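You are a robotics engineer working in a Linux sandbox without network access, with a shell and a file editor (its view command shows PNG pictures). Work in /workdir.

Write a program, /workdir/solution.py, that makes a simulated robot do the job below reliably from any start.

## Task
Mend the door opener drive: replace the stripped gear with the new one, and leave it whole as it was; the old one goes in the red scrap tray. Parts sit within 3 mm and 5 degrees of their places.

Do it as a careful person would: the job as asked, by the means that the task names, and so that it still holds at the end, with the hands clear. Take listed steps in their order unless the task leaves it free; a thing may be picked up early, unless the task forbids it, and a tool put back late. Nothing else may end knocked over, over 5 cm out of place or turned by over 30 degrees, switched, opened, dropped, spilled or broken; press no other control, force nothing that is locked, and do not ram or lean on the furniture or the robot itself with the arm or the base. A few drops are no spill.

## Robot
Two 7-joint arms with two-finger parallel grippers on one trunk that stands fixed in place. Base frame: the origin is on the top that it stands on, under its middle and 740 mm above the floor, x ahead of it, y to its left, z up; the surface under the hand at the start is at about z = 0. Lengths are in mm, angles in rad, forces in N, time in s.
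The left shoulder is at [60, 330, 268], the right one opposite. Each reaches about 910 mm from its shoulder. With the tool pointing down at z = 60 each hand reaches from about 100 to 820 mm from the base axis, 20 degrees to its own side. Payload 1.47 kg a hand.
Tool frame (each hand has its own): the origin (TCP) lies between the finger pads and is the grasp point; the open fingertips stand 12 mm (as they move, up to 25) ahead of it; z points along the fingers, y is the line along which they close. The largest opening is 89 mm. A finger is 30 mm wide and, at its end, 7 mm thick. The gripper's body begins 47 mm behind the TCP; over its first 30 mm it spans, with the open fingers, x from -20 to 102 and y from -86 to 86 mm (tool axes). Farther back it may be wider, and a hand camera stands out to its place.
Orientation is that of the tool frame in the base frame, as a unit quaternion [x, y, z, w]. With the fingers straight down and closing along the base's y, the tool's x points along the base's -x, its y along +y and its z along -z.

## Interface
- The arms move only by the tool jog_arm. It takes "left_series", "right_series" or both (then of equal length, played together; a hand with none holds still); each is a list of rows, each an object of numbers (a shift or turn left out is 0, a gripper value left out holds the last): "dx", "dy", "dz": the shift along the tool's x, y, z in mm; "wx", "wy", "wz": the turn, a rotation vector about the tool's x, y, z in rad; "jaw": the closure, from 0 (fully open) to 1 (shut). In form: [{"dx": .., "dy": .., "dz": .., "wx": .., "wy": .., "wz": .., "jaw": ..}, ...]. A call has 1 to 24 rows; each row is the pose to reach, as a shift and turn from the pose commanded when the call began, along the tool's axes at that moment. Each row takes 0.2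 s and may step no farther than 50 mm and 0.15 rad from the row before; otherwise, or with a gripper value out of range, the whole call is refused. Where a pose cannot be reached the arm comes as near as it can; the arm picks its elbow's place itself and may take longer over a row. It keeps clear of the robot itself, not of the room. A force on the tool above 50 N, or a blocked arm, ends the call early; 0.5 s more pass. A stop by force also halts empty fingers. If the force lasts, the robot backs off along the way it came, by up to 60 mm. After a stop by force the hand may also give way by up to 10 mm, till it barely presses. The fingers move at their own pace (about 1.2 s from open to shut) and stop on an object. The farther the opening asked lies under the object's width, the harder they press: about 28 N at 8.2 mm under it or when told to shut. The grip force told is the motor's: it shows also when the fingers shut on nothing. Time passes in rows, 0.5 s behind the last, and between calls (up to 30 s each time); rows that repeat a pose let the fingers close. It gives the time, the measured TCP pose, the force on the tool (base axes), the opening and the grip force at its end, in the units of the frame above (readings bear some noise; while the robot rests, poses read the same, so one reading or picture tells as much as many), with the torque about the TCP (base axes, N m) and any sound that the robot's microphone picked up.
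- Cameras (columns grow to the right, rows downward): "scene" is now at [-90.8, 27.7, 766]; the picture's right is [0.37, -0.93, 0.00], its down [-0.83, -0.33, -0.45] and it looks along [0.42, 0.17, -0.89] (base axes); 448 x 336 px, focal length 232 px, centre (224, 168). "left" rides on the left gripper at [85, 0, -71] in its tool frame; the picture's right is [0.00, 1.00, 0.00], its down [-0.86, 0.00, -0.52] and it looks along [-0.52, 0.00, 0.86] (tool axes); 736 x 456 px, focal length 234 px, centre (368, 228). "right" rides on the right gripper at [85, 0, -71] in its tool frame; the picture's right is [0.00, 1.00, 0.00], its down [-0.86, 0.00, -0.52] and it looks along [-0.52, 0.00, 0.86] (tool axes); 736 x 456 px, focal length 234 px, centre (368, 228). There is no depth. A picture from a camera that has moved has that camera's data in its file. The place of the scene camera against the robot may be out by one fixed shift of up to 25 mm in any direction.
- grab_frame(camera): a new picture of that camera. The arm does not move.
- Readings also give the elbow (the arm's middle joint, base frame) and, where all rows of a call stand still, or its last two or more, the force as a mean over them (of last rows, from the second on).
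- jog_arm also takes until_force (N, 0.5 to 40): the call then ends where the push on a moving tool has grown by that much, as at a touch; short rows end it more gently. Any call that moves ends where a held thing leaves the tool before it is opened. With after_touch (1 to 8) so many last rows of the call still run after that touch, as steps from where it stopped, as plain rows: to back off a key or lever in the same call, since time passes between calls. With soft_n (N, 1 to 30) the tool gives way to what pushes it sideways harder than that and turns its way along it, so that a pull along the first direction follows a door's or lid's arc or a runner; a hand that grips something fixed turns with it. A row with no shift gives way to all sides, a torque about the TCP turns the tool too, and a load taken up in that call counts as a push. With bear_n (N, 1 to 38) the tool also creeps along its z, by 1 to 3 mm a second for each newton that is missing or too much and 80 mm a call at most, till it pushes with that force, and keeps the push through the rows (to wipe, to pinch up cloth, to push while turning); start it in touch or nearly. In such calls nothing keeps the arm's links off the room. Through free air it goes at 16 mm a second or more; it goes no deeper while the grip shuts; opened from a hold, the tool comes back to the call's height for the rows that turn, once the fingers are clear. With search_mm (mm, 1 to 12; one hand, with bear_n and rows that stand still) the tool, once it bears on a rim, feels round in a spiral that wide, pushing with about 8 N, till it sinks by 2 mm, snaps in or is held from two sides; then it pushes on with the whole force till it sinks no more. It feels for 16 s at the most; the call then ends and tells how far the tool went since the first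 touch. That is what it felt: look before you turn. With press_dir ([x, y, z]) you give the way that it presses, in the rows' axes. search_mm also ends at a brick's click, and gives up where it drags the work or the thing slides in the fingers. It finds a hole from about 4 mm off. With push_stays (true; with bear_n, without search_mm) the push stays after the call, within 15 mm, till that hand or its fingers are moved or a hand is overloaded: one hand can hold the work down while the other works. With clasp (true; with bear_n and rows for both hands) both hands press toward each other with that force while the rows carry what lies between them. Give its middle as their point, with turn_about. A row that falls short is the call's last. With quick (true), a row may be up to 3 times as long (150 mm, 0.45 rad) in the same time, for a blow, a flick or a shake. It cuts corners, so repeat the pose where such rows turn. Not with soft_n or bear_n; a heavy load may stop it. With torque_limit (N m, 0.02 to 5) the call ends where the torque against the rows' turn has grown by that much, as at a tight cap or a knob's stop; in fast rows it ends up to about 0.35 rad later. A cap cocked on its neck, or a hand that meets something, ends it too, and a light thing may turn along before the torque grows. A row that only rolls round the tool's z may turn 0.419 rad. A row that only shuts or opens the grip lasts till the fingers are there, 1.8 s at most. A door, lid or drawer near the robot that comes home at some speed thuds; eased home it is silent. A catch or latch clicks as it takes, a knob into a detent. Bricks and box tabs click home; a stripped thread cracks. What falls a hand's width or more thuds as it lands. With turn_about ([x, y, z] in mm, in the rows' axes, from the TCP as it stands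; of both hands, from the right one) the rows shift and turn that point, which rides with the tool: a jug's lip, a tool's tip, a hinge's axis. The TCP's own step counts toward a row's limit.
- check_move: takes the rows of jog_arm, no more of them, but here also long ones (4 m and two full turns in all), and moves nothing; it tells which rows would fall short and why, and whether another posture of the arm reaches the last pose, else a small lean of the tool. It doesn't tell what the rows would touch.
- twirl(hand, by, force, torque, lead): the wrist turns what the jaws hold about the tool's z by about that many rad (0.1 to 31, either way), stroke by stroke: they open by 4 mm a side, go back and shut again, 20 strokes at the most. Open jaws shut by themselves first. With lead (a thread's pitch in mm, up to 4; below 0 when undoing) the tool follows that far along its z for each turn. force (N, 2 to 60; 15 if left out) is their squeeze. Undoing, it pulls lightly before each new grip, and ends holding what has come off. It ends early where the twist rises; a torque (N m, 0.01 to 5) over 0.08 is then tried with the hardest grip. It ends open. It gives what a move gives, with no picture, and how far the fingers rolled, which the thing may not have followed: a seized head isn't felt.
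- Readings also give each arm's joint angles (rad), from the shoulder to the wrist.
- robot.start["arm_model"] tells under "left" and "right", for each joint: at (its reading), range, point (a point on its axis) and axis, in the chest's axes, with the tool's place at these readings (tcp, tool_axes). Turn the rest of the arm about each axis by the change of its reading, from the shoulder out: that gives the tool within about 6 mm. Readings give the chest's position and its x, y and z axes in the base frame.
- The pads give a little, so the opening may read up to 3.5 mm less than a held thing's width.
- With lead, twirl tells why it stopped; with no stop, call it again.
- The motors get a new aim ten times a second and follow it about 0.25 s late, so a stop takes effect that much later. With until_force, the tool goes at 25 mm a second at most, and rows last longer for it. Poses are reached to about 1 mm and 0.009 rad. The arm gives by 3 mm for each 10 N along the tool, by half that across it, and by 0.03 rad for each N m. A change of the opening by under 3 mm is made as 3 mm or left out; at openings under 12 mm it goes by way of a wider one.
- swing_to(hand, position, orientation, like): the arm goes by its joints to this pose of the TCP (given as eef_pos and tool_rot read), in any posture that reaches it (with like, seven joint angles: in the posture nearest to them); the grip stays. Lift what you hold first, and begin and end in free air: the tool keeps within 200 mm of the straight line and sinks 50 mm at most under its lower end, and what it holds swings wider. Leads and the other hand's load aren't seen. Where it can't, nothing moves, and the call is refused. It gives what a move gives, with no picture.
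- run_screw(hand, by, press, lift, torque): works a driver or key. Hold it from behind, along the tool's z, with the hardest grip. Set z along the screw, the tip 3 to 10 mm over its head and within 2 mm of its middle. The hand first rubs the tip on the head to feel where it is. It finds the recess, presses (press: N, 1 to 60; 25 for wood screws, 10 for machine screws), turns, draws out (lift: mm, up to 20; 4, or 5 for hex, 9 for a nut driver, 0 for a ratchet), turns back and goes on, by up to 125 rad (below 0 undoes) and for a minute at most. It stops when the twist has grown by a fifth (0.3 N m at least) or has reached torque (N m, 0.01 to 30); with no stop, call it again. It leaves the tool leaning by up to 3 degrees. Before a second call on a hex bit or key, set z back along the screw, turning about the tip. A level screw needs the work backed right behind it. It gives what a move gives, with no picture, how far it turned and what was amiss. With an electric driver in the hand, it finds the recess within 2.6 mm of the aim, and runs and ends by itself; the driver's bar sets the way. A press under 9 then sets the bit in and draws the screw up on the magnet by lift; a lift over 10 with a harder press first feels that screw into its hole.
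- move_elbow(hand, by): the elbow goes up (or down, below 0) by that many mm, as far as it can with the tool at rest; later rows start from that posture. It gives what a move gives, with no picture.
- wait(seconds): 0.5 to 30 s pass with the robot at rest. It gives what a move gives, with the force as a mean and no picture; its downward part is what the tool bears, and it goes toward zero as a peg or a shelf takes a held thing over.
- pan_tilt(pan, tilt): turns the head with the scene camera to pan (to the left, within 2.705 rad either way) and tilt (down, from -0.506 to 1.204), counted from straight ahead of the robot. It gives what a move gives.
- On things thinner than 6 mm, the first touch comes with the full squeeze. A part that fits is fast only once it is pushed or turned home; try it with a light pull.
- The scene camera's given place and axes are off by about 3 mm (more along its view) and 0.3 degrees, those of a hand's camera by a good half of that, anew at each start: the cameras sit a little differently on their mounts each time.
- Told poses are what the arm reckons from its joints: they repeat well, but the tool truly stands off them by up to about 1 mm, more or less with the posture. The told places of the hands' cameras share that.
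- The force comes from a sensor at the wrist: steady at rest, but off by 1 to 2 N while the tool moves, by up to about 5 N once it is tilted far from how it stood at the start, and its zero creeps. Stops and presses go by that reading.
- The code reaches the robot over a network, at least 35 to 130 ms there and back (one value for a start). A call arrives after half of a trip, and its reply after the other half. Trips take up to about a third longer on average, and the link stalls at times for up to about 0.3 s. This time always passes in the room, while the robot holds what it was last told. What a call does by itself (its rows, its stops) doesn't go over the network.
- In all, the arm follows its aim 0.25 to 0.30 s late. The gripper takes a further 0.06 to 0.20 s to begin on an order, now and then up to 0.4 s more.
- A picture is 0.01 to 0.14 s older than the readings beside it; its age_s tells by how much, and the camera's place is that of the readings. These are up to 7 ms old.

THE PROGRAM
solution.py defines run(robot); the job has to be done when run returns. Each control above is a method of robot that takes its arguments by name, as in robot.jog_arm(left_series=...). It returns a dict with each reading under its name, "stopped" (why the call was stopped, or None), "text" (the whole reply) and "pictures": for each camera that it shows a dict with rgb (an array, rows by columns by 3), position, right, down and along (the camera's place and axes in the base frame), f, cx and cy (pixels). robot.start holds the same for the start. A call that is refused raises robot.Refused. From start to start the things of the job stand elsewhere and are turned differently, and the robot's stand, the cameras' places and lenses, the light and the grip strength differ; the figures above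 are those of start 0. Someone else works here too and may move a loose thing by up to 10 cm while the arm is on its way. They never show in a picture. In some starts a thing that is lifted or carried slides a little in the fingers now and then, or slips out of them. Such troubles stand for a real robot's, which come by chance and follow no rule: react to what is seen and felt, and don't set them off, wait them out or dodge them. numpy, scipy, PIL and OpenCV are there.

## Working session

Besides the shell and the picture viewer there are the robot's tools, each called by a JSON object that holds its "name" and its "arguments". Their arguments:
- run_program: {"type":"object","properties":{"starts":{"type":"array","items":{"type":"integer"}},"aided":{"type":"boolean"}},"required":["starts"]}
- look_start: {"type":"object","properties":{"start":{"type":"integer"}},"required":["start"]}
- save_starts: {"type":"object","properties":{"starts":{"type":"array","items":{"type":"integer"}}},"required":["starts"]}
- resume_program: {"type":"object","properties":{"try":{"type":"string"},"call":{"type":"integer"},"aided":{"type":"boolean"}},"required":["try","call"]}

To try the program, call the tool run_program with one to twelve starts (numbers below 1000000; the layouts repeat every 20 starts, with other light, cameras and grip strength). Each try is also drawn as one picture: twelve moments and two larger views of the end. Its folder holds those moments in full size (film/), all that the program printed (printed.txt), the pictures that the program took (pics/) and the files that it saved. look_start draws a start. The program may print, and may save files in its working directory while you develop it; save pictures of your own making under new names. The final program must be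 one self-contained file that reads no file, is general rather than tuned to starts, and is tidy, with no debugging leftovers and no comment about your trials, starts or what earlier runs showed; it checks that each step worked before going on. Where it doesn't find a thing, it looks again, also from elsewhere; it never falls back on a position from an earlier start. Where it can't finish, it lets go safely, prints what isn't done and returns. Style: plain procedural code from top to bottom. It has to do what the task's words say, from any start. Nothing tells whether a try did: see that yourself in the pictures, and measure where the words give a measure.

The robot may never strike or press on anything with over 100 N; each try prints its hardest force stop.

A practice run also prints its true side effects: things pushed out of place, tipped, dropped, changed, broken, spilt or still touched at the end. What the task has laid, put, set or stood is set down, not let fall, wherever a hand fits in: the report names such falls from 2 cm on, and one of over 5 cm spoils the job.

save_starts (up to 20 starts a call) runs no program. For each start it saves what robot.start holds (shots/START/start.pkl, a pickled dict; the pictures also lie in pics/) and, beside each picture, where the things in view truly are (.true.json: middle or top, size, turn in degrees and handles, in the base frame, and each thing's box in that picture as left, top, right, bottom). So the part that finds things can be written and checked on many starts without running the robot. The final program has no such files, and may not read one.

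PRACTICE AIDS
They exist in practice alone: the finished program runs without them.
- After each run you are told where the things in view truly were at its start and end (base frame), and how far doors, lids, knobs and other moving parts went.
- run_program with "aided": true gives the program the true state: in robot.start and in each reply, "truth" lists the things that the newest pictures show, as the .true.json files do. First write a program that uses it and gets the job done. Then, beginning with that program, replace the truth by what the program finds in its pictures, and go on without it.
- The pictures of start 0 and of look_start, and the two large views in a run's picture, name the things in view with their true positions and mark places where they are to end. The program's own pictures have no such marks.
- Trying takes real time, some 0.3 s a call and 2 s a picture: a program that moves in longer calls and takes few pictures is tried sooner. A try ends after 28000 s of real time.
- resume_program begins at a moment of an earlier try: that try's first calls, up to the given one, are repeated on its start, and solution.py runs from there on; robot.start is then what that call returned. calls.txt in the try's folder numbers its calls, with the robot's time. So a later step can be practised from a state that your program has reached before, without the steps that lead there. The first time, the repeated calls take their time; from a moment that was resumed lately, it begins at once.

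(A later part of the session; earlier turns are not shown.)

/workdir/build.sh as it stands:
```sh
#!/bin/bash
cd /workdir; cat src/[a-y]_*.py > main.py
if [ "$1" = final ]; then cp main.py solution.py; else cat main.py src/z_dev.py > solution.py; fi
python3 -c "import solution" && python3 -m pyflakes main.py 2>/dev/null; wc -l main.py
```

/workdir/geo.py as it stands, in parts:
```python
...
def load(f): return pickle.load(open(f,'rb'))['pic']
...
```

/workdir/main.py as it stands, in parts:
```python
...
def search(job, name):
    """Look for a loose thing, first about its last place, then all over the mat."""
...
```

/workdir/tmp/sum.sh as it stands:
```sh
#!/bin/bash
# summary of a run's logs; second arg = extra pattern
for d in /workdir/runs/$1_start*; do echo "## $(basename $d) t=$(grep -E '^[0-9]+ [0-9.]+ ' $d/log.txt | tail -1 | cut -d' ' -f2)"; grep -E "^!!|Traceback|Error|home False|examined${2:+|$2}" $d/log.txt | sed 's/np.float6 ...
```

```bash
cd /workdir; cat tmp/s1.py; tmp/sum.sh 028
```

```text
import glob,re,collections,numpy as np
W=collections.defaultdict(list); G=collections.defaultdict(list); S=collections.defaultdict(list)
for f in sorted(glob.glob('runs/01[689]_*/log.txt')+glob.glob('runs/02[05]_*/log.txt')):
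    L=open(f).read().split('\n'); name=None; pre=None
    def F(l): m=re.search(r'F \[(.*?)\] w (\S+)',l); return np.array(m.group(1).split(),float),float(m.group(2))
    def P(l): return np.array(re.search(r' [lr] \[(.*?)\]',l).group(1).split(),float)
    for i,l in enumerate(L):
        if l.startswith('=='): name=' '.join(l.split()[1:-1])
        if ' lower<pick_up' in l: pre=F(l)[0]
        if ' jaws<grasp' in l and 'jaws<grasp' not in L[i-1] and 'jaws<grasp' not in L[i+1]: W[name].append(F(l)[1])
        if ' rise<pick_up' in l: G[name].append(round(pre[2]-F(l)[0][2],1))
        if 'travel<put_on_shaft' in l: a=P(l); n=0
        if re.search(r' put_on_shaft [lr]',l): n+=1
        if 'let_go<put_on_shaft' in l: S[name].append((round(float(np.linalg.norm((P(l)-a)[:2])),1),n))
for k in W: print(k,'width',np.percentile(W[k],[0,2,50,98,100]).round(1),'weight',np.percentile(G[k] or [0],[0,5,50,95,100]).round(1))
for k in S: print(k,len(S[k]),'shift',np.percentile([s[0] for s in S[k]],[50,80,95,100]).round(1),'searches',collections.Counter(s[1] for s in S[k]).most_common())
## 028_start84 t=493.2
 examined [297.9 400.5 0. -90. 0. ] 0.87
## 028_start85 t=445.2
## 028_start86 t=403.2
## 028_start87 t=390.4
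## 028_start88 t=414.1
## 028_start89 t=417.5
## 028_start90 t=406.8
## 028_start91 t=390.0
## 028_start92 t=415.0
## 028_start93 t=457.9
## 028_start94 t=597.5
!! Setback the collar slipped out of the fingers
 examined [327.3 160.4 5.5 -13.2 90. ] 0.85
 examined [344.8 267.7 5.5 184.3 90. ] 0.88
 examined [ 356.4 310.2 0. -135. 0. ] 0.91
!! Setback the collar is no longer where it was
 examined [ 433.7 325.8 0. -135. 0. ] 0.91
## 028_start95 t=387.5
```

View /workdir/runs/028_start94/film.png

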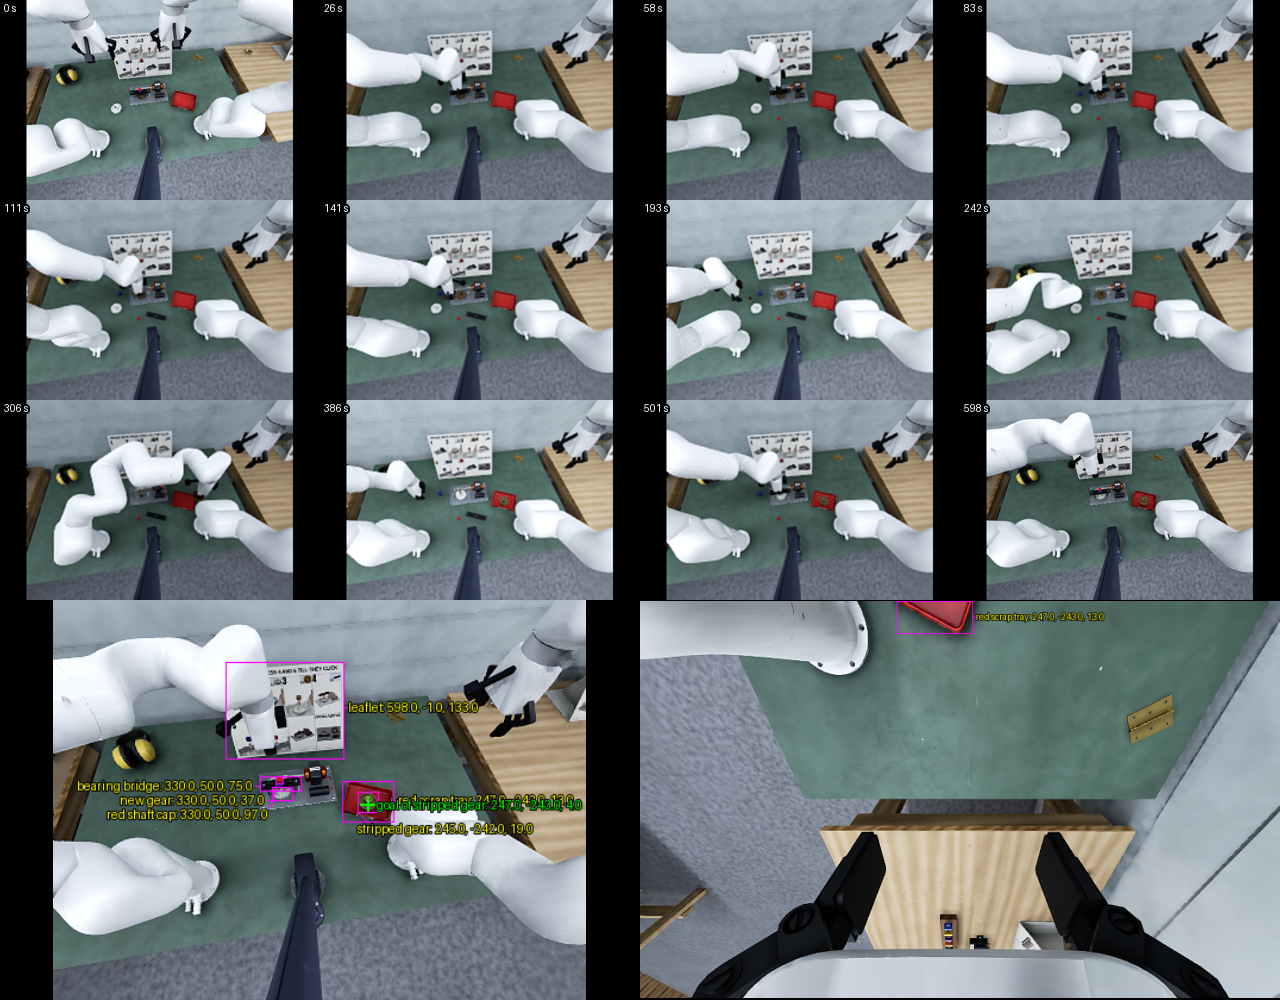

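```bash
cd /workdir && sed -i "s#glob.glob('runs/01\[689\]_\*/log.txt')+glob.glob('runs/02\[05\]_\*/log.txt')#sum((glob.glob('runs/%s_*/log.txt'%r) for r in __import__('sys').argv[1:]),[])#" tmp/s1.py && python3 tmp/s1.py 028; for n in collar pinion bridge cap "new gear"; do echo "$n:"; for d in runs/028_start*; do awk -v n="$n" '$0 ~ "^== "n" shaft" {f=1;next} /^==/{f=0} f && /offset/ {print}' $d/log.txt | tr -s ' ' | sed 's/ offset//' | tr '\n' ';'; done; echo; done; grep -n "examine" -B12 runs/028_start84/log.txt | cut -c1-150 | head -40
```

```text
cap width [20.6 20.6 20.8 20.9 20.9] weight [0.  0.  0.2 0.5 0.5]
pinion width [28.8 28.9 29.6 29.7 29.7] weight [-0.2 -0.1  0.3  0.5  0.7]
bridge width [29.9 29.9 30.  30.5 30.5] weight [0.4 0.4 0.6 1.  1.2]
collar width [11.9 17.3 22.8 22.9 22.9] weight [0.1 0.1 0.4 0.7 0.8]
stripped gear width [25.9 25.9 26.  26.1 26.1] weight [0.6 0.6 0.6 0.6 0.6]
new gear width [25.1 25.1 25.5 26.  26. ] weight [0.2 0.5 0.7 1.  1. ]
new gear 12 shift [1.4 1.7 5.  9. ] searches [(1, 11), (0, 1)]
collar 12 shift [0.8 1.1 1.9 2.5] searches [(1, 7), (0, 5)]
bridge 12 shift [0.8 2.4 5.  7.4] searches [(1, 7), (0, 3), (2, 2)]
pinion 12 shift [0.8 1.  1.4 1.7] searches [(1, 7), (0, 5)]
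cap 12 shift [0.4 0.8 0.9 0.9] searches [(0, 7), (1, 5)]
collar:
 [ 1.2 0. 20.3] misread -0.9; [ 0.5 0. 20.3] misread -1.6; [ 2.3 0. 19.9] misread -3.9; [ 5.2 0. 20.5] misread -8.6; [ 1.3 0. 19.7] misread -2.5; [ 1.5 0. 20.1] misread -0.8; [-0.3 0. 19.8] misread -0.1; [ 1.2 0. 20.6] misread -3.3; [ 1.5 0. 20.2] misread -2.9; [ 2.8 0. 20.7] misread -3.1; [-0.2 0. 21.3] misread 0; [ 1.3 0. 21.3] misread -1.4;
pinion:
 [ 1.2 0. 19. ] misread -0.3; [ 1. 0. 20.2] misread -0.8; [ 1. 0. 19.4] misread -0.6; [ 0.3 0. 19.3] misread -1.3; [-0.3 0. 19.3] misread -0.4; [ 1.5 0. 19.7] misread 0.4; [ 0.8 0. 19.6] misread -0.2; [ 1.1 0. 19.2] misread -1.7; [ 1.8 0. 19.4] misread -1.0; [ 0.9 0. 19.2] misread -1.2; [ 1.6 0. 19.1] misread -0.9; [ 1.3 0. 20.3] misread 0.2;
bridge:
 [ 3. 0. 16.8] misread -2.4; [ 3.5 0. 16.6] misread -3.0; [ 1.2 0. 16.6] misread -1.4; [-0.6 0. 17.1] misread 0.1; [ 0.2 0. 17. ] misread -0.8; [ 2.1 0. 16.4] misread -3.0; [ 1.9 0. 17.2] misread -2.0; [-0.8 0. 16. ] misread -0.0; [-0.4 0. 16.7] misread 0.2; [ 1.2 0. 16.8] misread -0.8; [ 0.6 0. 16.1] misread -1.4; [ 1.7 0. 16.4] misread -1.3;
cap:
 [-0. 0. 19.3] misread 0.7; [ 0.4 0. 19.1] misread 0.9; [ 0.3 0. 19.2] misread -0.4; [-0.9 0. 19.2] misread -0.5; [-0.3 0. 19.5] misread 0.3; [ 0.6 0. 18.9] misread 1.0; [-0.1 0. 18.7] misread 0.6; [ 1. 0. 19.2] misread -0.0; [ 0.7 0. 19.2] misread -0.5; [-0.4 0. 18.8] misread -0.2; [-0.1 0. 19.6] misread 0.4; [ 0.4 0. 18.9] misread 1.0;
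new gear:
 [-6.4 0. 30.6] misread 0; [ 0.8 0. 27.4] misread 0; [ 0.5 0. 27. ] misread 0; [ 0.4 0. 27.1] misread 0; [ 0.7 0. 26.8] misread 0; [ 0. 0. 26.9] misread 0; [ 0.7 0. 27.1] misread 0; [ 0.3 0. 26.9] misread 0; [ 0. 0. 27.9] misread 0; [ 1.2 0. 27.3] misread 0; [ 0.8 0. 27.4] misread 0; [ 0.5 0. 27.4] misread -0.8; [-0.3 0. 26.7] misread 0; [-1.2 0. 27.1] misread 0;
136-122 187.3 travel<set_down<put_on_mat l [224.4 175.7 152.9] F [-0.2 -0.3 -0.8] w 25.5  
137-123 190.3 travel<set_down<put_on_mat l [300.6 396.  151.9] F [ 0.2  0.  -0.6] w 25.5  
138-124 191.8 travel<set_down<put_on_mat l [301.4 396.  152.4] F [ 0.4 -0.5 -0.9] w 25.5  
139-125 192.6 settle<travel<set_down l [299.2 395.2 151.8] F [ 0.3 -0.3 -1. ] w 25.5  
140-126 197.9 lower<set_down<put_on_mat l [299.  395.2  59.4] F [ 0.1 -0.4 -0.8] w 25.5  
141-127 198.7 lower<set_down<put_on_mat l [299.3 395.4  55.6] F [ 0.  -0.4 -0.8] w 25.5  
142-128 200.8 lower<set_down<put_on_mat l [299.4 395.3  46. ] F [ 0.2 -0.4  0. ] w 25.5 TOUCH 
143-129 202.0 jaws<let_go<set_down l [299.4 395.3  45.9] F [ 0.1 -0.2 -0.1] w 43.7  
144-130 203.8 rise<set_down<put_on_mat l [299.1 394.5 151.5] F [ 0.1 -0.2 -0.6] w 43.7  
145-132 205.2 travel<search<check_set_down l [298.9 395.5 151.6] F [ 0.1 -0.2 -0.1] w 88.8  
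146-133 206.1 travel<search<check_set_down l [298.4 399.2 202.5] F [ 0.2 -0.2 -0.4] w 88.8  
147-134 PIC look_for<search   
148:136 207.5 travel<views_around<examine l [298.  441.7 151.1] F [ 0.3 -0.2 -0.3] w 88.8  
149-137 208.3 settle<travel<views_around l [300.9 441.9 152.5] F [ 0.1 -0.3 -0.2] w 88.8  
150-138 209.2 settle<travel<views_around l [299.4 441.7 152.5] F [-0.1 -0.5 -0.4] w 88.8  
151:139 212.9 lower<views_around<examine l [299.6 441.6  90.4] F [ 0.  -0.4  0.1] w 88.8  
152-140 PIC look_for<views_around   
153-142 214.5 rise<travel<views_around l [299.3 442.1 152.8] F [-0.2 -0.3 -0.3] w 88.8  
154:143 217.8 travel<views_around<examine l [345.  396.7 152.9] F [-0.1 -0.3  0. ] w 88.8  
155:144 221.6 lower<views_around<examine l [343.8 396.7  90.2] F [-0.2 -0.4  0. ] w 88.8  
156-145 PIC look_for<views_around   
157-147 223.2 rise<travel<views_around l [344.  396.7 151.9] F [ 0.  -0.5 -0.4] w 88.8  
158:148 226.8 travel<views_around<examine l [299.2 352.1 151.7] F [ 0.1 -0.4 -0.2] w 88.8  
159:149 230.5 lower<views_around<examine l [299.2 351.9  90.1] F [-0.2 -0.2 -0.1] w 88.8  
160-150 PIC look_for<views_around   
161-   DUMP new gear None
162:   examine new gear [299.6 397.    0.  -90.    0. ]
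163:   examined [297.9 400.5   0.  -90.    0. ] 0.87
```

```bash
cd /workdir && cat > tmp/s7.py <<'E'
import glob,re,sys,numpy as np
for f in sorted(sum((glob.glob('runs/%s_*/log.txt'%r) for r in sys.argv[1:]),[])):
    L=open(f).read().split('\n'); out=[]
    def P(l): return np.array(re.search(r' [lr] \[(.*?)\]',l).group(1).split(),float)
    for i,l in enumerate(L):
        if l.startswith('=='): name=' '.join(l.split()[1:-1])
        if 'travel<put_on_shaft' in l and 'PIC' not in l: a=P(l); n=0
        if l.startswith('   offset'): off=float(l.split('[')[1].split()[0]); mis=l.split()[-1]
        if re.search(r' put_on_shaft [lr]',l): n+=1
        if 'let_go<put_on_shaft' in l and 'PIC' not in l: d=(P(l)-a)[:2]; out.append('%s %5.1f %5.1f n%d o%4.1f m%4s'%(name[:3],*d,n,off,mis))
    print(f[5:16],' | '.join(out))
E
python3 tmp/s7.py 028
```

```text
028_start84 new   0.9   1.0 n0 o 0.8 m   0 | col   0.8   0.0 n0 o 1.2 m-0.9 | bri  -2.6  -0.1 n1 o 3.0 m-2.4 | pin   0.7   1.5 n1 o 1.2 m-0.3 | cap  -0.1   0.4 n0 o-0.0 m 0.7
028_start85 new  -0.9   0.0 n1 o 0.5 m   0 | col   0.4  -0.7 n1 o 0.5 m-1.6 | bri   0.5  -0.3 n0 o 3.5 m-3.0 | pin   0.1   0.6 n0 o 1.0 m-0.8 | cap   0.1  -0.2 n0 o 0.4 m 0.9
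028_start86 new   8.6   2.6 n1 o 0.4 m   0 | col  -0.2   0.8 n1 o 2.3 m-3.9 | bri   0.0   1.6 n1 o 1.2 m-1.4 | pin  -0.2   0.8 n1 o 1.0 m-0.6 | cap   0.1  -0.1 n0 o 0.3 m-0.4
028_start87 new  -1.1   1.1 n1 o 0.7 m   0 | col   0.5   2.5 n1 o 5.2 m-8.6 | bri   0.0  -0.7 n0 o-0.6 m 0.1 | pin   0.0  -0.5 n0 o 0.3 m-1.3 | cap   0.1  -0.1 n0 o-0.9 m-0.5
028_start88 new  -1.2  -0.2 n1 o 0.0 m   0 | col  -0.3  -0.4 n0 o 1.3 m-2.5 | bri  -1.7   7.2 n1 o 0.2 m-0.8 | pin   0.2  -0.8 n0 o-0.3 m-0.4 | cap   0.1   0.4 n0 o-0.3 m 0.3
028_start89 new  -0.1   0.3 n1 o 0.7 m   0 | col   0.4  -1.0 n1 o 1.5 m-0.8 | bri  -2.8  -1.2 n1 o 2.1 m-3.0 | pin   0.3   0.8 n1 o 1.5 m 0.4 | cap  -0.1   0.1 n1 o 0.6 m 1.0
028_start90 new  -1.4   0.2 n1 o 0.3 m   0 | col  -0.1  -0.8 n1 o-0.3 m-0.1 | bri   0.6  -0.7 n2 o 1.9 m-2.0 | pin  -1.0   0.0 n1 o 0.8 m-0.2 | cap  -0.4   0.4 n1 o-0.1 m 0.6
028_start91 new  -0.8   0.4 n1 o 0.0 m   0 | col  -0.2  -0.9 n0 o 1.2 m-3.3 | bri  -1.0  -0.3 n1 o-0.8 m-0.0 | pin  -0.8  -0.2 n1 o 1.1 m-1.7 | cap   0.1   0.1 n1 o 1.0 m-0.0
028_start92 new   0.1   1.7 n1 o 1.2 m   0 | col   0.6   0.2 n0 o 1.5 m-2.9 | bri   0.1  -0.7 n1 o-0.4 m 0.2 | pin   0.2   0.6 n1 o 1.8 m-1.0 | cap  -0.1   0.9 n1 o 0.7 m-0.5
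028_start93 new  -1.0   1.1 n1 o 0.5 m-0.8 | col   0.1   1.5 n1 o 2.8 m-3.1 | bri  -0.1   0.5 n1 o 1.2 m-0.8 | pin  -0.4  -1.0 n1 o 0.9 m-1.2 | cap  -0.8  -0.3 n1 o-0.4 m-0.2
028_start94 new   0.2  -1.7 n1 o-0.3 m   0 | col   0.7   0.0 n1 o-0.2 m   0 | bri   0.5  -0.1 n0 o 0.6 m-1.4 | pin  -0.7   0.4 n0 o 1.6 m-0.9 | cap   0.1  -0.8 n0 o-0.1 m 0.4
028_start95 new   0.2  -1.3 n1 o-1.2 m   0 | col  -0.8   0.3 n0 o 1.3 m-1.4 | bri   0.1   0.4 n2 o 1.7 m-1.3 | pin  -0.2  -0.8 n0 o 1.3 m 0.2 | cap   0.2   0.4 n0 o 0.4 m 1.0
```

```bash
cd /workdir && awk '/^== new gear shaft/{f=1} /^== collar shaft/{f=0} f' runs/028_start86/log.txt | tr -s ' ' | cut -c1-200 | tail -22; echo; awk '/^== bridge shaft/{f=1} /^== pinion shaft/{f=0} f' runs/028_start88/log.txt | tr -s ' ' | cut -c1-200 | tail -32
```

```text
109 172.2 jaws<grasp<pick_up l [489.4 216.6 42.1] F [0.3 0.2 0.7] w 25.2 
110 PIC look_for<shows_off_by 
111 173.3 rise<pick_up l [488.8 216.5 58.4] F [-0.2 0. -0.6] w 25.2 
112 176.3 rise<pick_up l [489.3 215.8 151.9] F [ 0.1 0.1 -0.6] w 25.2 
 offset [ 0.4 0. 27.1] misread 0
113 179.3 travel<put_on_shaft l [381.9 -3.2 152.4] F [-0.1 0.3 -0.6] w 25.2 
114 180.1 settle<travel<put_on_shaft l [380.1 -4.1 151.8] F [ 0. 0.4 -0.5] w 25.2 
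115 181.1 lower<put_on_shaft l [379.8 -3.8 147.6] F [ 0.1 -0.2 -0.4] w 25.2 
116 183.2 lower<put_on_shaft l [380.2 -3.4 139. ] F [0. 0.7 0.3] w 25.2 TOUCH 
117 207.5 put_on_shaft l [380.8 -2.6 64.1] F [-15.5 3.7 11.1] w 25.2 [0.5, 0.5, -0.3]
118 209.3 jaws<let_go<put_on_shaft l [388.7 -1.5 61.3] F [-0.4 0. 0.2] w 43.7 
119 210.7 rise<press_home l [387.1 -1.1 135.1] F [-0.1 0. 0.1] w 43.7 
120 212.0 press_home l [387.4 -1.1 134.9] F [-0.2 0.1 0. ] w 16.4 
121 212.8 jaws<press_home l [387.5 -1.1 134.9] F [-0.2 0. -0.1] w 16.4 
122 213.6 settle<press_home l [380.9 -3.4 137.3] F [-0.3 0. 0. ] w 16.4 
123 216.8 lower<press_home l [380.8 -3.9 86.7] F [-0.3 -0.3 0.3] w 16.4 
124 218.8 lower<press_home l [381.6 -3.4 77.3] F [0.1 0. 0.7] w 16.4 TOUCH 
125 219.6 press_home l [381.5 -3.4 77.1] F [-1.1 1.6 5.2] w 16.4 
126 220.4 press_home l [381.5 -3.5 77.1] F [-0.4 2.1 7.5] w 16.4 
127 221.3 press_home l [380.8 -3.4 78.9] F [0. 0. 0.2] w 16.4 
128 222.7 rise<press_home l [380.6 -3.8 152.4] F [ 0.1 -0.2 0.2] w 16.4 
 home True

 seen bridge [331.3 293.9 0. -89.5 0. ]
171 279.7 pick_up l [332.1 293. 54.2] F [-0.1 0.6 -0.3] w 47.9 
172 280.4 settle<grasp<pick_up l [330.6 294.4 55. ] F [ 0. -0.1 -0.4] w 47.9 
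173 282.2 lower<grasp<pick_up l [330.5 294.5 32.4] F [ 0.1 0.3 -0.7] w 47.9 
174 283.6 lower<grasp<pick_up l [330.5 294.4 27. ] F [-0.2 0.4 -0.2] w 47.9 
175 285.0 jaws<grasp<pick_up l [330.5 294.4 27. ] F [-0.3 0. 0.6] w 30.1 
176 PIC look_for<shows_off_by 
177 286.2 rise<pick_up l [330.6 294.3 42.5] F [-0.2 0.2 -0.6] w 30.1 
178 289.6 rise<pick_up l [330.8 294.9 152.3] F [-0.2 0.3 -0.9] w 30.1 
 offset [ 0.2 0. 17. ] misread -0.8
179 292.2 travel<put_on_shaft l [381. 99.4 152.2] F [-0.3 -0.3 -0.8] w 30.1 
180 293.8 lower<put_on_shaft l [381.2 100.5 132.5] F [-0.2 0.1 -0.8] w 30.1 
181 295.7 lower<put_on_shaft l [381.1 100.1 124.9] F [-0.3 0.3 -0.9] w 30.1 TOUCH 
182 314.9 put_on_shaft l [380.1 100.2 92.2] F [ -0.9 -11. 4.9] w 30.1 [-0.8, 0.4, -0.4]
183 316.1 jaws<let_go<put_on_shaft l [379.3 106.6 87.9] F [-0.1 0.1 -0.4] w 47.6 
184 317.3 rise<press_home l [379.7 105.7 133.5] F [-0.3 0. -0.4] w 47.6 
185 318.6 press_home l [380.7 105.4 133. ] F [-0.3 0.2 -0.4] w 16.4 
186 319.4 jaws<press_home l [380.7 105.4 133.1] F [-0.3 0. -0.3] w 16.4 
187 320.1 settle<press_home l [380.8 100.1 137.4] F [ 0.1 0.1 -0.4] w 16.4 
188 322.3 lower<press_home l [381.2 100. 108.9] F [-0.1 0.4 -0.4] w 16.4 
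189 324.1 lower<press_home l [380.9 99.5 101.7] F [0.2 0.4 0.4] w 16.4 TOUCH 
190 324.9 press_home l [381.4 99.2 101.5] F [-0.8 0.5 4.5] w 16.4 
191 325.7 press_home l [381.5 99.2 101.5] F [-0.8 -0.3 5.8] w 16.4 
192 326.5 press_home l [381.7 99.1 101.4] F [-2.1 2.8 11. ] w 16.8 
193 327.2 press_home l [381.9 99.1 101.4] F [-4.4 2.2 15.4] w 17.1 
194 328.0 press_home l [381.9 99.1 101.3] F [-4.3 3.1 19.4] w 17.1 
195 328.8 press_home l [381.8 99.1 101.3] F [-3.7 3.7 20.8] w 16.8 
196 329.6 press_home l [382.1 99.1 101.1] F [-5. 2.7 24.3] w 17.1 
197 330.4 press_home l [381.5 99.4 100.2] F [-5.6 3.9 27.4] w 17.1 snap
198 332.0 press_home l [380.8 99.8 103.2] F [-0.1 0.2 -0.2] w 16.4 
199 333.1 rise<press_home l [380.9 99.5 151.5] F [-0.3 0.3 -0.2] w 16.4 
 home True
```

```bash
cd /workdir && echo "drop:cap:mat:sidetray only:cap" > mode.txt && ./build.sh && cat tmp/s6.sh
```

```text
1227 main.py
for d in /workdir/runs/$1_start*; do echo "# $(basename $d)"; grep -E "^!!|INJECT |^   hold |NO CR|ELBOW|Trace" $d/log.txt | sed 's/np.float64//g; s/array//g; s/edge \[[^]]*\]//' | tr -s ' ' | cut -c1-120 | grep -v "slack 18 shift 0 twist 0 slant 0"; done
```

{"name": "run_program", "arguments": {"starts": [0,2,3,12,13,17], "aided": true}}

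```text
start 0: the program ran to its end; ended at 713 s after 470 calls; force stops 0; side effects: none; picture: runs/029_start0/film.png
truly, at the start (base frame, mm): new gear middle [361.0, 436.0, 15.0], turned 72.0 degrees; blue limit pinion middle [380.0, 250.0, 82.0], turned -90.0 degrees; bearing bridge middle [380.0, 250.0, 75.0], turned -90.0 degrees; red shaft cap middle [380.0, 250.0, 97.0], turned -90.0 degrees; stripped gear middle [380.0, 250.0, 37.0], turned -90.0 degrees; scrap tray top [261.0, -35.0, 4.0], turned -121.0 degrees; red scrap tray middle [261.0, -35.0, 13.0], turned -121.0 degrees; leaflet middle [641.0, 255.0, 133.0], turned -93.0 degrees
truly, at the end (base frame, mm): new gear middle [361.0, 436.0, 15.0], turned 72.0 degrees; blue limit pinion middle [380.0, 250.0, 82.0], turned -90.0 degrees; bearing bridge middle [380.0, 250.0, 75.0], turned -90.0 degrees; red shaft cap middle [380.0, 250.0, 97.0], turned -178.0 degrees; stripped gear middle [380.0, 250.0, 37.0], turned -90.0 degrees; scrap tray top [259.0, -34.0, 4.0], turned -120.0 degrees; leaflet middle [641.0, 255.0, 133.0], turned -93.0 degrees; red scrap tray middle [259.0, -34.0, 13.0], turned -120.0 degrees
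INJECTED drop
@98 the cap is no longer where it was
@149 the fingers met something over the cap
@197 the fingers met something over the cap
@245 the fingers met something over the cap
The drive is mended, and the stripped gear lies in the tray.

start 2: the program ran to its end; ended at 1331 s after 833 calls; force stops 0; side effects: none; picture: runs/029_start2/film.png
truly, at the start (base frame, mm): new gear middle [306.0, 555.0, 15.0], turned -43.0 degrees; blue limit pinion middle [280.0, 300.0, 82.0], turned -90.0 degrees; bearing bridge middle [280.0, 300.0, 75.0], turned -90.0 degrees; red shaft cap middle [280.0, 300.0, 97.0], turned -90.0 degrees; stripped gear middle [280.0, 300.0, 37.0], turned -90.0 degrees; scrap tray top [330.0, -58.0, 4.0], turned -124.0 degrees; leaflet middle [511.0, 302.0, 133.0], turned -83.0 degrees; red scrap tray middle [330.0, -58.0, 13.0], turned -124.0 degrees; ear defenders middle [550.0, 850.0, 41.0], turned -70.0 degrees
truly, at the end (base frame, mm): new gear middle [306.0, 555.0, 15.0], turned -43.0 degrees; blue limit pinion middle [280.0, 300.0, 82.0], turned -90.0 degrees; bearing bridge middle [280.0, 300.0, 75.0], turned -90.0 degrees; red shaft cap middle [374.0, -113.0, 8.0], turned -20.0 degrees; stripped gear middle [280.0, 300.0, 37.0], turned -90.0 degrees; scrap tray top [322.0, -51.0, 4.0], turned -125.0 degrees; red scrap tray middle [322.0, -51.0, 13.0], turned -125.0 degrees; hinge middle [597.0, -232.0, 4.0], turned -60.0 degrees
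INJECTED drop
@104 the fingers met something over the cap
@152 the fingers met something over the cap
@200 the cap is no longer where it was
@251 the fingers met something over the cap
@296 the cap is no longer where it was
@340 the cap is no longer where it was
@371 the cap is no longer where it was
@401 the cap is no longer where it was
@430 the cap is no longer where it was
@466 the fingers met something over the cap
@501 the cap is no longer where it was
@530 the cap is no longer where it was
@559 the cap is no longer where it was
@593 the fingers met something over the cap
@628 the cap is no longer where it was
@675 the fingers met something over the cap
@739 the cap could not be found
@751 the left arm did not get where it was sent: out of reach
@763 the cap could not be found
@831 Stopped: the cap could not be found. Not done: cap to the mat, pinion to the mat, bridge to the mat, collar to the mat, stripped gear to the tray, new gear to the shaft, collar to the shaft, bridge to the shaft, pinion to the shaft, cap to the shaft

start 3: the program ran to its end; ended at 374 s after 236 calls; force stops 0; side effects: none; picture: runs/029_start3/film.png
truly, at the start (base frame, mm): new gear middle [338.0, 488.0, 15.0], turned -161.0 degrees; blue limit pinion middle [380.0, 300.0, 82.0], turned -90.0 degrees; bearing bridge middle [380.0, 300.0, 75.0], turned -90.0 degrees; red shaft cap middle [380.0, 300.0, 97.0], turned -90.0 degrees; stripped gear middle [380.0, 300.0, 37.0], turned -90.0 degrees; scrap tray top [434.0, -49.0, 4.0], turned -110.0 degrees; leaflet middle [595.0, 318.0, 133.0], turned -91.0 degrees; red scrap tray middle [434.0, -49.0, 13.0], turned -110.0 degrees
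truly, at the end (base frame, mm): new gear middle [338.0, 488.0, 15.0], turned -161.0 degrees; blue limit pinion middle [380.0, 300.0, 82.0], turned -90.0 degrees; bearing bridge middle [380.0, 300.0, 75.0], turned -90.0 degrees; red shaft cap middle [380.0, 300.0, 97.0], turned -11.0 degrees; stripped gear middle [380.0, 300.0, 37.0], turned -90.0 degrees; scrap tray top [434.0, -49.0, 4.0], turned -110.0 degrees; leaflet middle [595.0, 318.0, 133.0], turned -91.0 degrees; red scrap tray middle [434.0, -49.0, 13.0], turned -110.0 degrees
INJECTED drop
The drive is mended, and the stripped gear lies in the tray.

start 12: the program ran to its end; ended at 913 s after 557 calls; force stops 0; side effects: none; picture: runs/029_start12/film.png
truly, at the start (base frame, mm): new gear middle [336.0, 473.0, 15.0], turned -109.0 degrees; blue limit pinion middle [330.0, 300.0, 82.0], turned -90.0 degrees; bearing bridge middle [330.0, 300.0, 75.0], turned -90.0 degrees; red shaft cap middle [330.0, 300.0, 97.0], turned -90.0 degrees; stripped gear middle [330.0, 300.0, 37.0], turned -90.0 degrees; scrap tray top [197.0, -7.0, 4.0], turned -53.0 degrees; leaflet middle [614.0, 403.0, 133.0], turned -91.0 degrees; red scrap tray middle [197.0, -7.0, 13.0], turned -53.0 degrees
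truly, at the end (base frame, mm): new gear middle [336.0, 473.0, 15.0], turned -109.0 degrees; blue limit pinion middle [330.0, 300.0, 82.0], turned -90.0 degrees; bearing bridge middle [330.0, 300.0, 75.0], turned -90.0 degrees; red shaft cap middle [274.0, -54.0, 8.0], turned -67.0 degrees; stripped gear middle [330.0, 300.0, 37.0], turned -90.0 degrees; scrap tray top [190.0, 0.0, 4.0], turned -51.0 degrees; red scrap tray middle [190.0, 0.0, 13.0], turned -51.0 degrees
INJECTED drop
@94 the cap is no longer where it was
@128 the cap is no longer where it was
@165 the fingers met something over the cap
@196 the cap is no longer where it was
@227 the cap is no longer where it was
@256 the cap is no longer where it was
@291 the fingers met something over the cap
@341 the fingers met something over the cap
@387 the fingers met something over the cap
@437 the fingers met something over the cap
@476 the cap lies where no hand can get at it
@515 the cap lies where no hand can get at it
@555 Stopped: the cap lies where no hand can get at it. Not done: cap to the mat, pinion to the mat, bridge to the mat, collar to the mat, stripped gear to the tray, new gear to the shaft, collar to the shaft, bridge to the shaft, pinion to the shaft, cap to the shaft

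start 13: the program ran to its end; ended at 262 s after 205 calls; force stops 0; side effects: none; picture: runs/029_start13/film.png
truly, at the start (base frame, mm): new gear middle [182.0, 203.0, 15.0], turned 171.0 degrees; blue limit pinion middle [330.0, 200.0, 82.0], turned -90.0 degrees; bearing bridge middle [330.0, 200.0, 75.0], turned -90.0 degrees; red shaft cap middle [330.0, 200.0, 97.0], turned -90.0 degrees; stripped gear middle [330.0, 200.0, 37.0], turned -90.0 degrees; scrap tray top [169.0, 1.0, 4.0], turned -67.0 degrees; red scrap tray middle [169.0, 1.0, 13.0], turned -67.0 degrees; leaflet middle [589.0, 119.0, 133.0], turned -88.0 degrees
truly, at the end (base frame, mm): new gear middle [182.0, 203.0, 15.0], turned 171.0 degrees; bearing bridge middle [330.0, 200.0, 75.0], turned -90.0 degrees; red shaft cap middle [242.0, -150.0, 11.0], turned 114.0 degrees; stripped gear middle [330.0, 200.0, 37.0], turned -90.0 degrees; scrap tray top [167.0, 4.0, 4.0], turned -67.0 degrees; red scrap tray middle [167.0, 4.0, 13.0], turned -67.0 degrees
INJECTED drop
@163 the left arm did not get where it was sent: out of reach
@175 the cap could not be found
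@176 the left arm did not get where it was sent: out of reach
@188 the cap could not be found
@189 the left arm did not get where it was sent: out of reach
@201 Stopped: the cap could not be found. Not done: cap to the mat, pinion to the mat, bridge to the mat, collar to the mat, stripped gear to the tray, new gear to the shaft, collar to the shaft, bridge to the shaft, pinion to the shaft, cap to the shaft
@202 the left arm did not get where it was sent: out of reach
@203 the left arm did not get where it was sent: out of reach
@204 the left arm did not get where it was sent: out of reach

start 17: the program ran to its end; ended at 474 s after 318 calls; force stops 0; side effects: none; picture: runs/029_start17/film.png
truly, at the start (base frame, mm): new gear middle [415.0, 517.0, 15.0], turned 76.0 degrees; blue limit pinion middle [380.0, 200.0, 82.0], turned -90.0 degrees; bearing bridge middle [380.0, 200.0, 75.0], turned -90.0 degrees; red shaft cap middle [380.0, 200.0, 97.0], turned -90.0 degrees; stripped gear middle [380.0, 200.0, 37.0], turned -90.0 degrees; scrap tray top [220.0, -37.0, 4.0], turned -69.0 degrees; leaflet middle [625.0, 211.0, 133.0], turned -78.0 degrees; red scrap tray middle [220.0, -37.0, 13.0], turned -69.0 degrees; ear defenders middle [650.0, 750.0, 41.0], turned -70.0 degrees
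truly, at the end (base frame, mm): blue limit pinion middle [380.0, 200.0, 82.0], turned -90.0 degrees; bearing bridge middle [380.0, 200.0, 75.0], turned -90.0 degrees; red shaft cap middle [380.0, 200.0, 97.0], turned -92.0 degrees; stripped gear middle [380.0, 200.0, 37.0], turned -90.0 degrees; scrap tray top [219.0, -34.0, 4.0], turned -69.0 degrees; leaflet middle [625.0, 211.0, 133.0], turned -78.0 degrees; red scrap tray middle [219.0, -34.0, 13.0], turned -69.0 degrees
INJECTED drop
@97 the cap is no longer where it was
The drive is mended, and the stripped gear lies in the tray.
```

```bash
cd /workdir; grep -n "" runs/029_start13/log.txt | tr -s ' ' | sed -n '/:14[0-9] /,$p' | cut -c1-190 | head -60
```

```text
147:140 217.8 travel<search<check_set_down l [ 257.8 -146.9 152.4] F [0.3 0. 0.1] w 88.5 
148:141 219.8 travel<search<check_set_down l [ 240.3 -153.5 201.9] F [-0.3 0.1 0.4] w 88.5 
149:142 PIC look_for<search true [242.0, -150.0, 11.0] [-2.0, 23.0] tilt 90 yaw 114.0 
150:144 222.4 travel<views_around<examine l [ 284.6 -127.2 151.5] F [0.1 0.3 0. ] w 88.5 
151:145 223.3 settle<travel<views_around l [ 285.3 -129.4 153.5] F [ 0.1 -0.1 -0.2] w 88.5 
152:146 224.1 settle<travel<views_around l [ 285. -127.9 151.4] F [-0.1 0.5 -0.1] w 88.5 
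153:147 228.0 lower<views_around<examine l [ 284.9 -127.7 89.1] F [-0.2 0.1 0.1] w 88.5 
154:148 PIC look_for<views_around true [242.0, -150.0, 11.0] [-2.0, 23.0] tilt 90 yaw 114.0 
155:150 229.7 rise<travel<views_around l [ 283.9 -127.8 151.6] F [ 0.2 0.3 -0.2] w 88.5 
156:151 233.2 travel<views_around<examine l [ 263.7 -188. 151.4] F [0.1 0.2 0.3] w 88.5 
157:152 237.0 lower<views_around<examine l [ 263.4 -187.6 89.3] F [-0.2 0.1 0.3] w 88.5 
158:153 PIC look_for<views_around true [242.0, -150.0, 11.0] [-2.0, 23.0] tilt 90 yaw 114.0 
159:155 238.8 rise<travel<views_around l [ 263.4 -188. 151.8] F [0.2 0.5 0. ] w 88.5 
160:156 242.3 travel<views_around<examine l [ 203.3 -166.1 151.1] F [0.5 0.1 0.3] w 88.5 
161:157 243.1 settle<travel<views_around l [ 203.3 -166.3 151. ] F [0.1 0.2 0.4] w 88.5 
162:158 244.0 settle<travel<views_around l [ 203.3 -166.3 151. ] F [0. 0.3 0.4] w 88.5 
163:159 247.8 lower<views_around<examine l [ 203.6 -166.4 88.9] F [ 0.1 0.2 -0.2] w 88.5 
164:160 PIC look_for<views_around true [242.0, -150.0, 11.0] [-2.0, 23.0] tilt 90 yaw 114.0 
165: DUMP cap ([242.0, -150.0, 11.0], [-2.0, 23.0], 90, 114.0)
166: examine cap [ 244.2 -147.5 0. -154.6 0. ]
167: examined [ 243. -149.7 3. -160.4 90. ] 0.91
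168:162 250.4 rise<travel<views_around l [ 203.4 -166. 151.1] F [-0.1 0.5 0.3] w 88.5 
169:163 251.2 travel<views_around<examine l [ 203. -166.3 151. ] F [-0.2 0.4 0.1] w 88.5 
170:!! Setback the left arm did not get where it was sent: out of reach
171:164 PIC _peek true [242.0, -150.0, 11.0] [-2.0, 23.0] tilt 90 yaw 114.0 
172:165 252.2 jaws<recover l [ 203. -166.3 151. ] F [-0.3 0.5 0.1] w 88.5 
173:166 check left hand would fall short: row 16, 17, 18, 19 (row 16: joint 7 at its end (1 is at the shoulder); short by 1.0 mm and 0.611 rad; another posture of the arm rea
174:167 check left hand would fall short: row 2, 3, 4, 5, 6, 7, 8, 9, 10, 11, 12, 13, 14, 15, 16, 17, 18, 19, 20, 21, 22, 23, 24 (row 2: the arm would meet the other arm; sho
175:168 check left hand would fall short: row 2, 3, 4, 5, 6, 7, 8, 9, 10, 11, 12, 13, 14, 15, 16, 17, 18, 19, 20, 21, 22, 23, 24 (row 2: the arm would meet the other arm; sho
176:169 check left hand would fall short: row 15, 16, 17, 18, 19 (row 15: joint 7 at its end (1 is at the shoulder); short by 2.0 mm and 0.785 rad; another posture of the arm
177:170 check left hand would fall short: row 15, 16, 17 (row 15: joint 7 at its end (1 is at the shoulder); short by 1.0 mm and 0.471 rad; another posture of the arm reaches
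178:171 check left hand would fall short: row 15, 16, 17, 18, 19 (row 15: joint 1, 7 at its end (1 is at the shoulder); short by 3.0 mm and 0.716 rad; another posture of the 
179:172 check left hand would fall short: row 15, 16, 17 (row 15: the arm would meet the robot's body; short by 2.0 mm and 0.436 rad; another posture of the arm reaches the l
180:173 check left hand would fall short: row 15, 16, 17, 18, 19, 20, 21, 22, 23, 24 (row 15: the arm would meet the robot's body; short by 5.0 mm and 0.855 rad; another post
181:174 check left hand would fall short: row 15, 16, 17, 18, 19, 20, 21, 22, 23, 24 (row 15: the arm would meet the robot's body; short by 5.0 mm and 0.838 rad; another post
182:175 check left hand would fall short: row 15, 16, 17, 18, 19, 20, 21, 22, 23, 24 (row 15: the arm would meet the robot's body; short by 9.0 mm and 1.222 rad; another post
183:!! Unfinished the cap could not be found
184:176 254.2 take_posture l [ 203. -166.3 151. ] F [-0.2 0.4 0.2] w 88.5 
185:!! Setback the left arm did not get where it was sent: out of reach
186:177 PIC _peek true [242.0, -150.0, 11.0] [-2.0, 23.0] tilt 90 yaw 114.0 
187:178 255.3 jaws<recover l [ 203. -166.3 151. ] F [-0.2 0.4 0.3] w 88.5 
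188:179 check left hand would fall short: row 16, 17, 18, 19 (row 16: joint 7 at its end (1 is at the shoulder); short by 1.0 mm and 0.611 rad; another posture of the arm rea
189:180 check left hand would fall short: row 2, 3, 4, 5, 6, 7, 8, 9, 10, 11, 12, 13, 14, 15, 16, 17, 18, 19, 20, 21, 22, 23, 24 (row 2: the arm would meet the other arm; sho
190:181 check left hand would fall short: row 2, 3, 4, 5, 6, 7, 8, 9, 10, 11, 12, 13, 14, 15, 16, 17, 18, 19, 20, 21, 22, 23, 24 (row 2: the arm would meet the other arm; sho
191:182 check left hand would fall short: row 15, 16, 17, 18, 19 (row 15: joint 7 at its end (1 is at the shoulder); short by 3.0 mm and 0.785 rad; another posture of the arm
192:183 check left hand would fall short: row 15, 16, 17 (row 15: joint 7 at its end (1 is at the shoulder); short by 1.0 mm and 0.471 rad; another posture of the arm reaches
193:184 check left hand would fall short: row 15, 16, 17, 18, 19 (row 15: the arm would meet the robot's body; short by 3.0 mm and 0.698 rad; another posture of the arm reach
194:185 check left hand would fall short: row 15, 16, 17 (row 15: the arm would meet the robot's body; short by 2.0 mm and 0.436 rad; another posture of the arm reaches the l
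195:186 check left hand would fall short: row 15, 16, 17, 18, 19, 20, 21, 22, 23, 24 (row 15: the arm would meet the robot's body; short by 5.0 mm and 0.855 rad; another post
196:187 check left hand would fall short: row 15, 16, 17, 18, 19, 20, 21, 22, 23, 24 (row 15: the arm would meet the robot's body; short by 5.0 mm and 0.838 rad; another post
197:188 check left hand would fall short: row 15, 16, 17, 18, 19, 20, 21, 22, 23, 24 (row 15: the arm would meet the robot's body; short by 8.0 mm and 1.134 rad; another post
198:!! Unfinished the cap could not be found
199:189 257.2 take_posture l [ 203. -166.3 151. ] F [-0.2 0.3 0.4] w 88.5 
200:!! Setback the left arm did not get where it was sent: out of reach
201:190 PIC _peek true [242.0, -150.0, 11.0] [-2.0, 23.0] tilt 90 yaw 114.0 
202:191 258.3 jaws<recover l [ 203.2 -166.2 151. ] F [-0.2 0.1 0.1] w 88.5 
203:192 check left hand would fall short: row 16, 17, 18, 19 (row 16: joint 7 at its end (1 is at the shoulder); short by 2.0 mm and 0.611 rad; another posture of the arm rea
204:193 check left hand would fall short: row 2, 3, 4, 5, 6, 7, 8, 9, 10, 11, 12, 13, 14, 15, 16, 17, 18, 19, 20, 21, 22, 23, 24 (row 2: the arm would meet the other arm; sho
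205:194 check left hand would fall short: row 2, 3, 4, 5, 6, 7, 8, 9, 10, 11, 12, 13, 14, 15, 16, 17, 18, 19, 20, 21, 22, 23, 24 (row 2: the arm would meet the other arm; sho
206:195 check left hand would fall short: row 15, 16, 17, 18, 19 (row 15: joint 7 at its end (1 is at the shoulder); short by 4.0 mm and 0.785 rad; another posture of the arm
```

```bash
cd /workdir && for s in 2 12; do grep -E "^!!|INJECT |^   hold |examined|DUMP|seen" runs/029_start$s/log.txt | sed 's/np.float64//g; s/array//g' | tr -s ' ' | cut -c1-150 | head -24; echo; done
```

```text
 INJECT cap sidetray tray edge [ 371. -109.8] normal -35 axis 0 true ([373.0, -114.0, 8.0], 180, 4.0)
 DUMP cap ([373.0, -114.0, 8.0], [0.0, 15.0], 180, -20.0)
 examined [ 373.8 -114.8 3. -111.2 90. ] 0.87
 DUMP cap ([373.0, -114.0, 8.0], [0.0, 15.0], 180, -20.0)
 examined [ 373.7 -114.8 3. -105.9 90. ] 0.9
 hold left [ 382.4 -117.3 26.5 -195.9 0. ] w 15.0 slack 9.0 shift -9 twist 90 slant -90
 seen cap [ 372.7 -115.8 3. -105.9 90. ]
 seen cap [ 372.7 -115.8 3. -105.9 90. ]
!! Setback the fingers met something over the cap
 DUMP cap ([373.0, -114.0, 8.0], [0.0, 15.0], 180, -20.0)
 examined [ 374.3 -115.3 3. -89.4 90. ] 0.88
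 DUMP cap ([373.0, -114.0, 8.0], [0.0, 15.0], 180, -20.0)
 examined [ 374. -114.8 3. -75.8 90. ] 0.86
 hold right [ 376.5 -124.4 28.1 -75.8 55. ] w 21 slack 9.0 shift 0 twist 0 slant -35
 seen cap [ 373.5 -116.5 3. -75.8 90. ]
 seen cap [ 373.4 -115.9 3. -75.8 90. ]
!! Setback the fingers met something over the cap
 DUMP cap ([373.0, -114.0, 8.0], [0.0, 15.0], 180, -20.0)
 examined [ 374.4 -114.1 3. 80. -90. ] 0.85
 DUMP cap ([373.0, -114.0, 8.0], [0.0, 15.0], 180, -20.0)
 examined [ 374.2 -114.2 3. 70.6 -90. ] 0.9
 hold right [ 382.7 -117.2 26.5 -19.4 0. ] w 15.0 slack 9.0 shift 9 twist 90 slant 90
 seen cap [ 373.6 -116.2 3. 70.6 -90. ]
!! Setback the cap is no longer where it was

 INJECT cap sidetray tray edge [268. -50.1] normal -52 axis 0 true ([274.0, -54.0, 8.0], 180, 6.8)
 DUMP cap ([274.0, -54.0, 8.0], [0.0, 15.0], 180, -67.0)
 examined [ 272.5 -51.5 3. -163.5 -90. ] 0.82
 DUMP cap ([274.0, -54.0, 8.0], [0.0, 15.0], 180, -67.0)
 examined [ 271.3 -51.7 0. -163.5 -180. ] 0.9
 hold left [ 277.8 -57.9 26.5 -223.5 0. ] w 21 slack 18 shift -9 twist 0 slant -180
 seen cap [ 271. -52.1 0. -163.5 -180. ]
!! Setback the cap is no longer where it was
 DUMP cap ([274.0, -54.0, 8.0], [0.0, 15.0], 180, -67.0)
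 examined [ 271.5 -51.7 0. -163.5 -180. ] 0.88
 hold right [278. -57.9 26.5 -43.5 0. ] w 21 slack 18 shift 9 twist 0 slant -180
 seen cap [ 271.5 -51.7 0. -163.5 -180. ]
!! Setback the cap is no longer where it was
 DUMP cap ([274.0, -54.0, 8.0], [0.0, 15.0], 180, -67.0)
 examined [ 271.5 -51.4 0. -163.5 -180. ] 0.88
 hold right [278.6 -58.2 28.1 -43.5 55. ] w 21 slack 18 shift 0 twist 0 slant -125
 seen cap [ 274. -50.9 0. -163.5 -180. ]
 seen cap [ 273.2 -51.3 0. -163.5 -180. ]
!! Setback the fingers met something over the cap
 DUMP cap ([274.0, -54.0, 8.0], [0.0, 15.0], 180, -67.0)
 examined [ 271.3 -51.8 0. -163.5 -180. ] 0.89
 hold left [ 276. -59.4 26.5 -238.5 0. ] w 21 slack 18 shift -9 twist 0 slant -180
 seen cap [ 271. -50.9 0. -163.5 -180. ]
!! Setback the cap is no longer where it was
```

```bash
cd /workdir && python3 - <<'E'
import pickle,glob,numpy as np
for f in sorted(glob.glob('shots/*/start.pkl'),key=lambda s:int(s.split('/')[1])):
    s=pickle.load(open(f,'rb')); print(f.split('/')[1],np.round(s['left_eef_pos']),np.round(s['right_eef_pos']),end=' | ')
E
echo; grep -h "take_posture" runs/028_start8[4-9]/log.txt | tr -s ' ' | cut -c1-70 | head -12
```

```text
0 [367. 505. 323.] [462.   6. 345.] | 1 [348. 179. 349.] [ 408. -218.  312.] | 2 [393. 507. 282.] [384.  77. 305.] | 3 [383. 480. 293.] [386.  67. 358.] | 4 [381. 263. 350.] [385. -68. 362.] | 5 [348. 179. 347.] [382. -84. 292.] | 6 [430. 171. 298.] [ 419. -198.  294.] | 7 [373. 119. 375.] [ 431. -169.  304.] | 8 [347. 181. 371.] [ 378. -103.  386.] | 9 [416. 487. 293.] [317.  46. 368.] | 10 [328. 422. 360.] [386.  65. 330.] | 11 [360. 155. 325.] [ 361. -153.  324.] | 12 [375. 475. 378.] [462.  28. 354.] | 13 [347. 457. 366.] [316.  47. 368.] | 14 [356. 162. 327.] [ 369. -130.  319.] | 15 [365. 141.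 350.] [ 358. -157.  357.] | 16 [420. 390. 304.] [382. -88. 357.] | 17 [405. 495. 342.] [389.  44. 338.] | 18 [426. 330. 292.] [390. -33. 319.] | 19 [339. 196. 375.] [ 377. -105.  387.] | 
1 1.0 take_posture r [339.9 -72.7 387.3] F [0. 0.1 0. ] w 88.8 
2 2.8 take_posture r [ 269.8 -480.4 349.9] F [-0.1 0.1 0.2] w 88.8 
3 3.5 take_posture l [339.7 282.6 365.7] F [0.1 0.2 0. ] w 88.8 
4 8.1 take_posture l [330. 519.6 319.5] F [0. 0. 0.1] w 88.8 
1 1.0 take_posture r [ 339.6 -110.8 350.1] F [ 0.1 0. -0.1] w 88.8 
2 3.3 take_posture r [ 270. -480.3 349.8] F [0. 0.1 0. ] w 88.8 
3 4.1 take_posture l [338.2 196.9 356. ] F [ 0. -0.1 0. ] w 88.8 
4 8.9 take_posture l [330. 519.8 319.7] F [ 0.1 0. -0.3] w 88.8 
1 1.4 take_posture r [ 339.9 -159.7 350. ] F [ 0.2 -0.4 -0.3] w 88.9 
2 3.8 take_posture r [ 269.4 -480. 349.7] F [ 0.2 -0.3 0. ] w 88.9 
3 5.0 take_posture l [339.5 118. 350.4] F [0. 0. 0.1] w 88.9 
4 9.8 take_posture l [329.6 520.4 319.4] F [ 0.2 -0.1 0.2] w 88.9 
```

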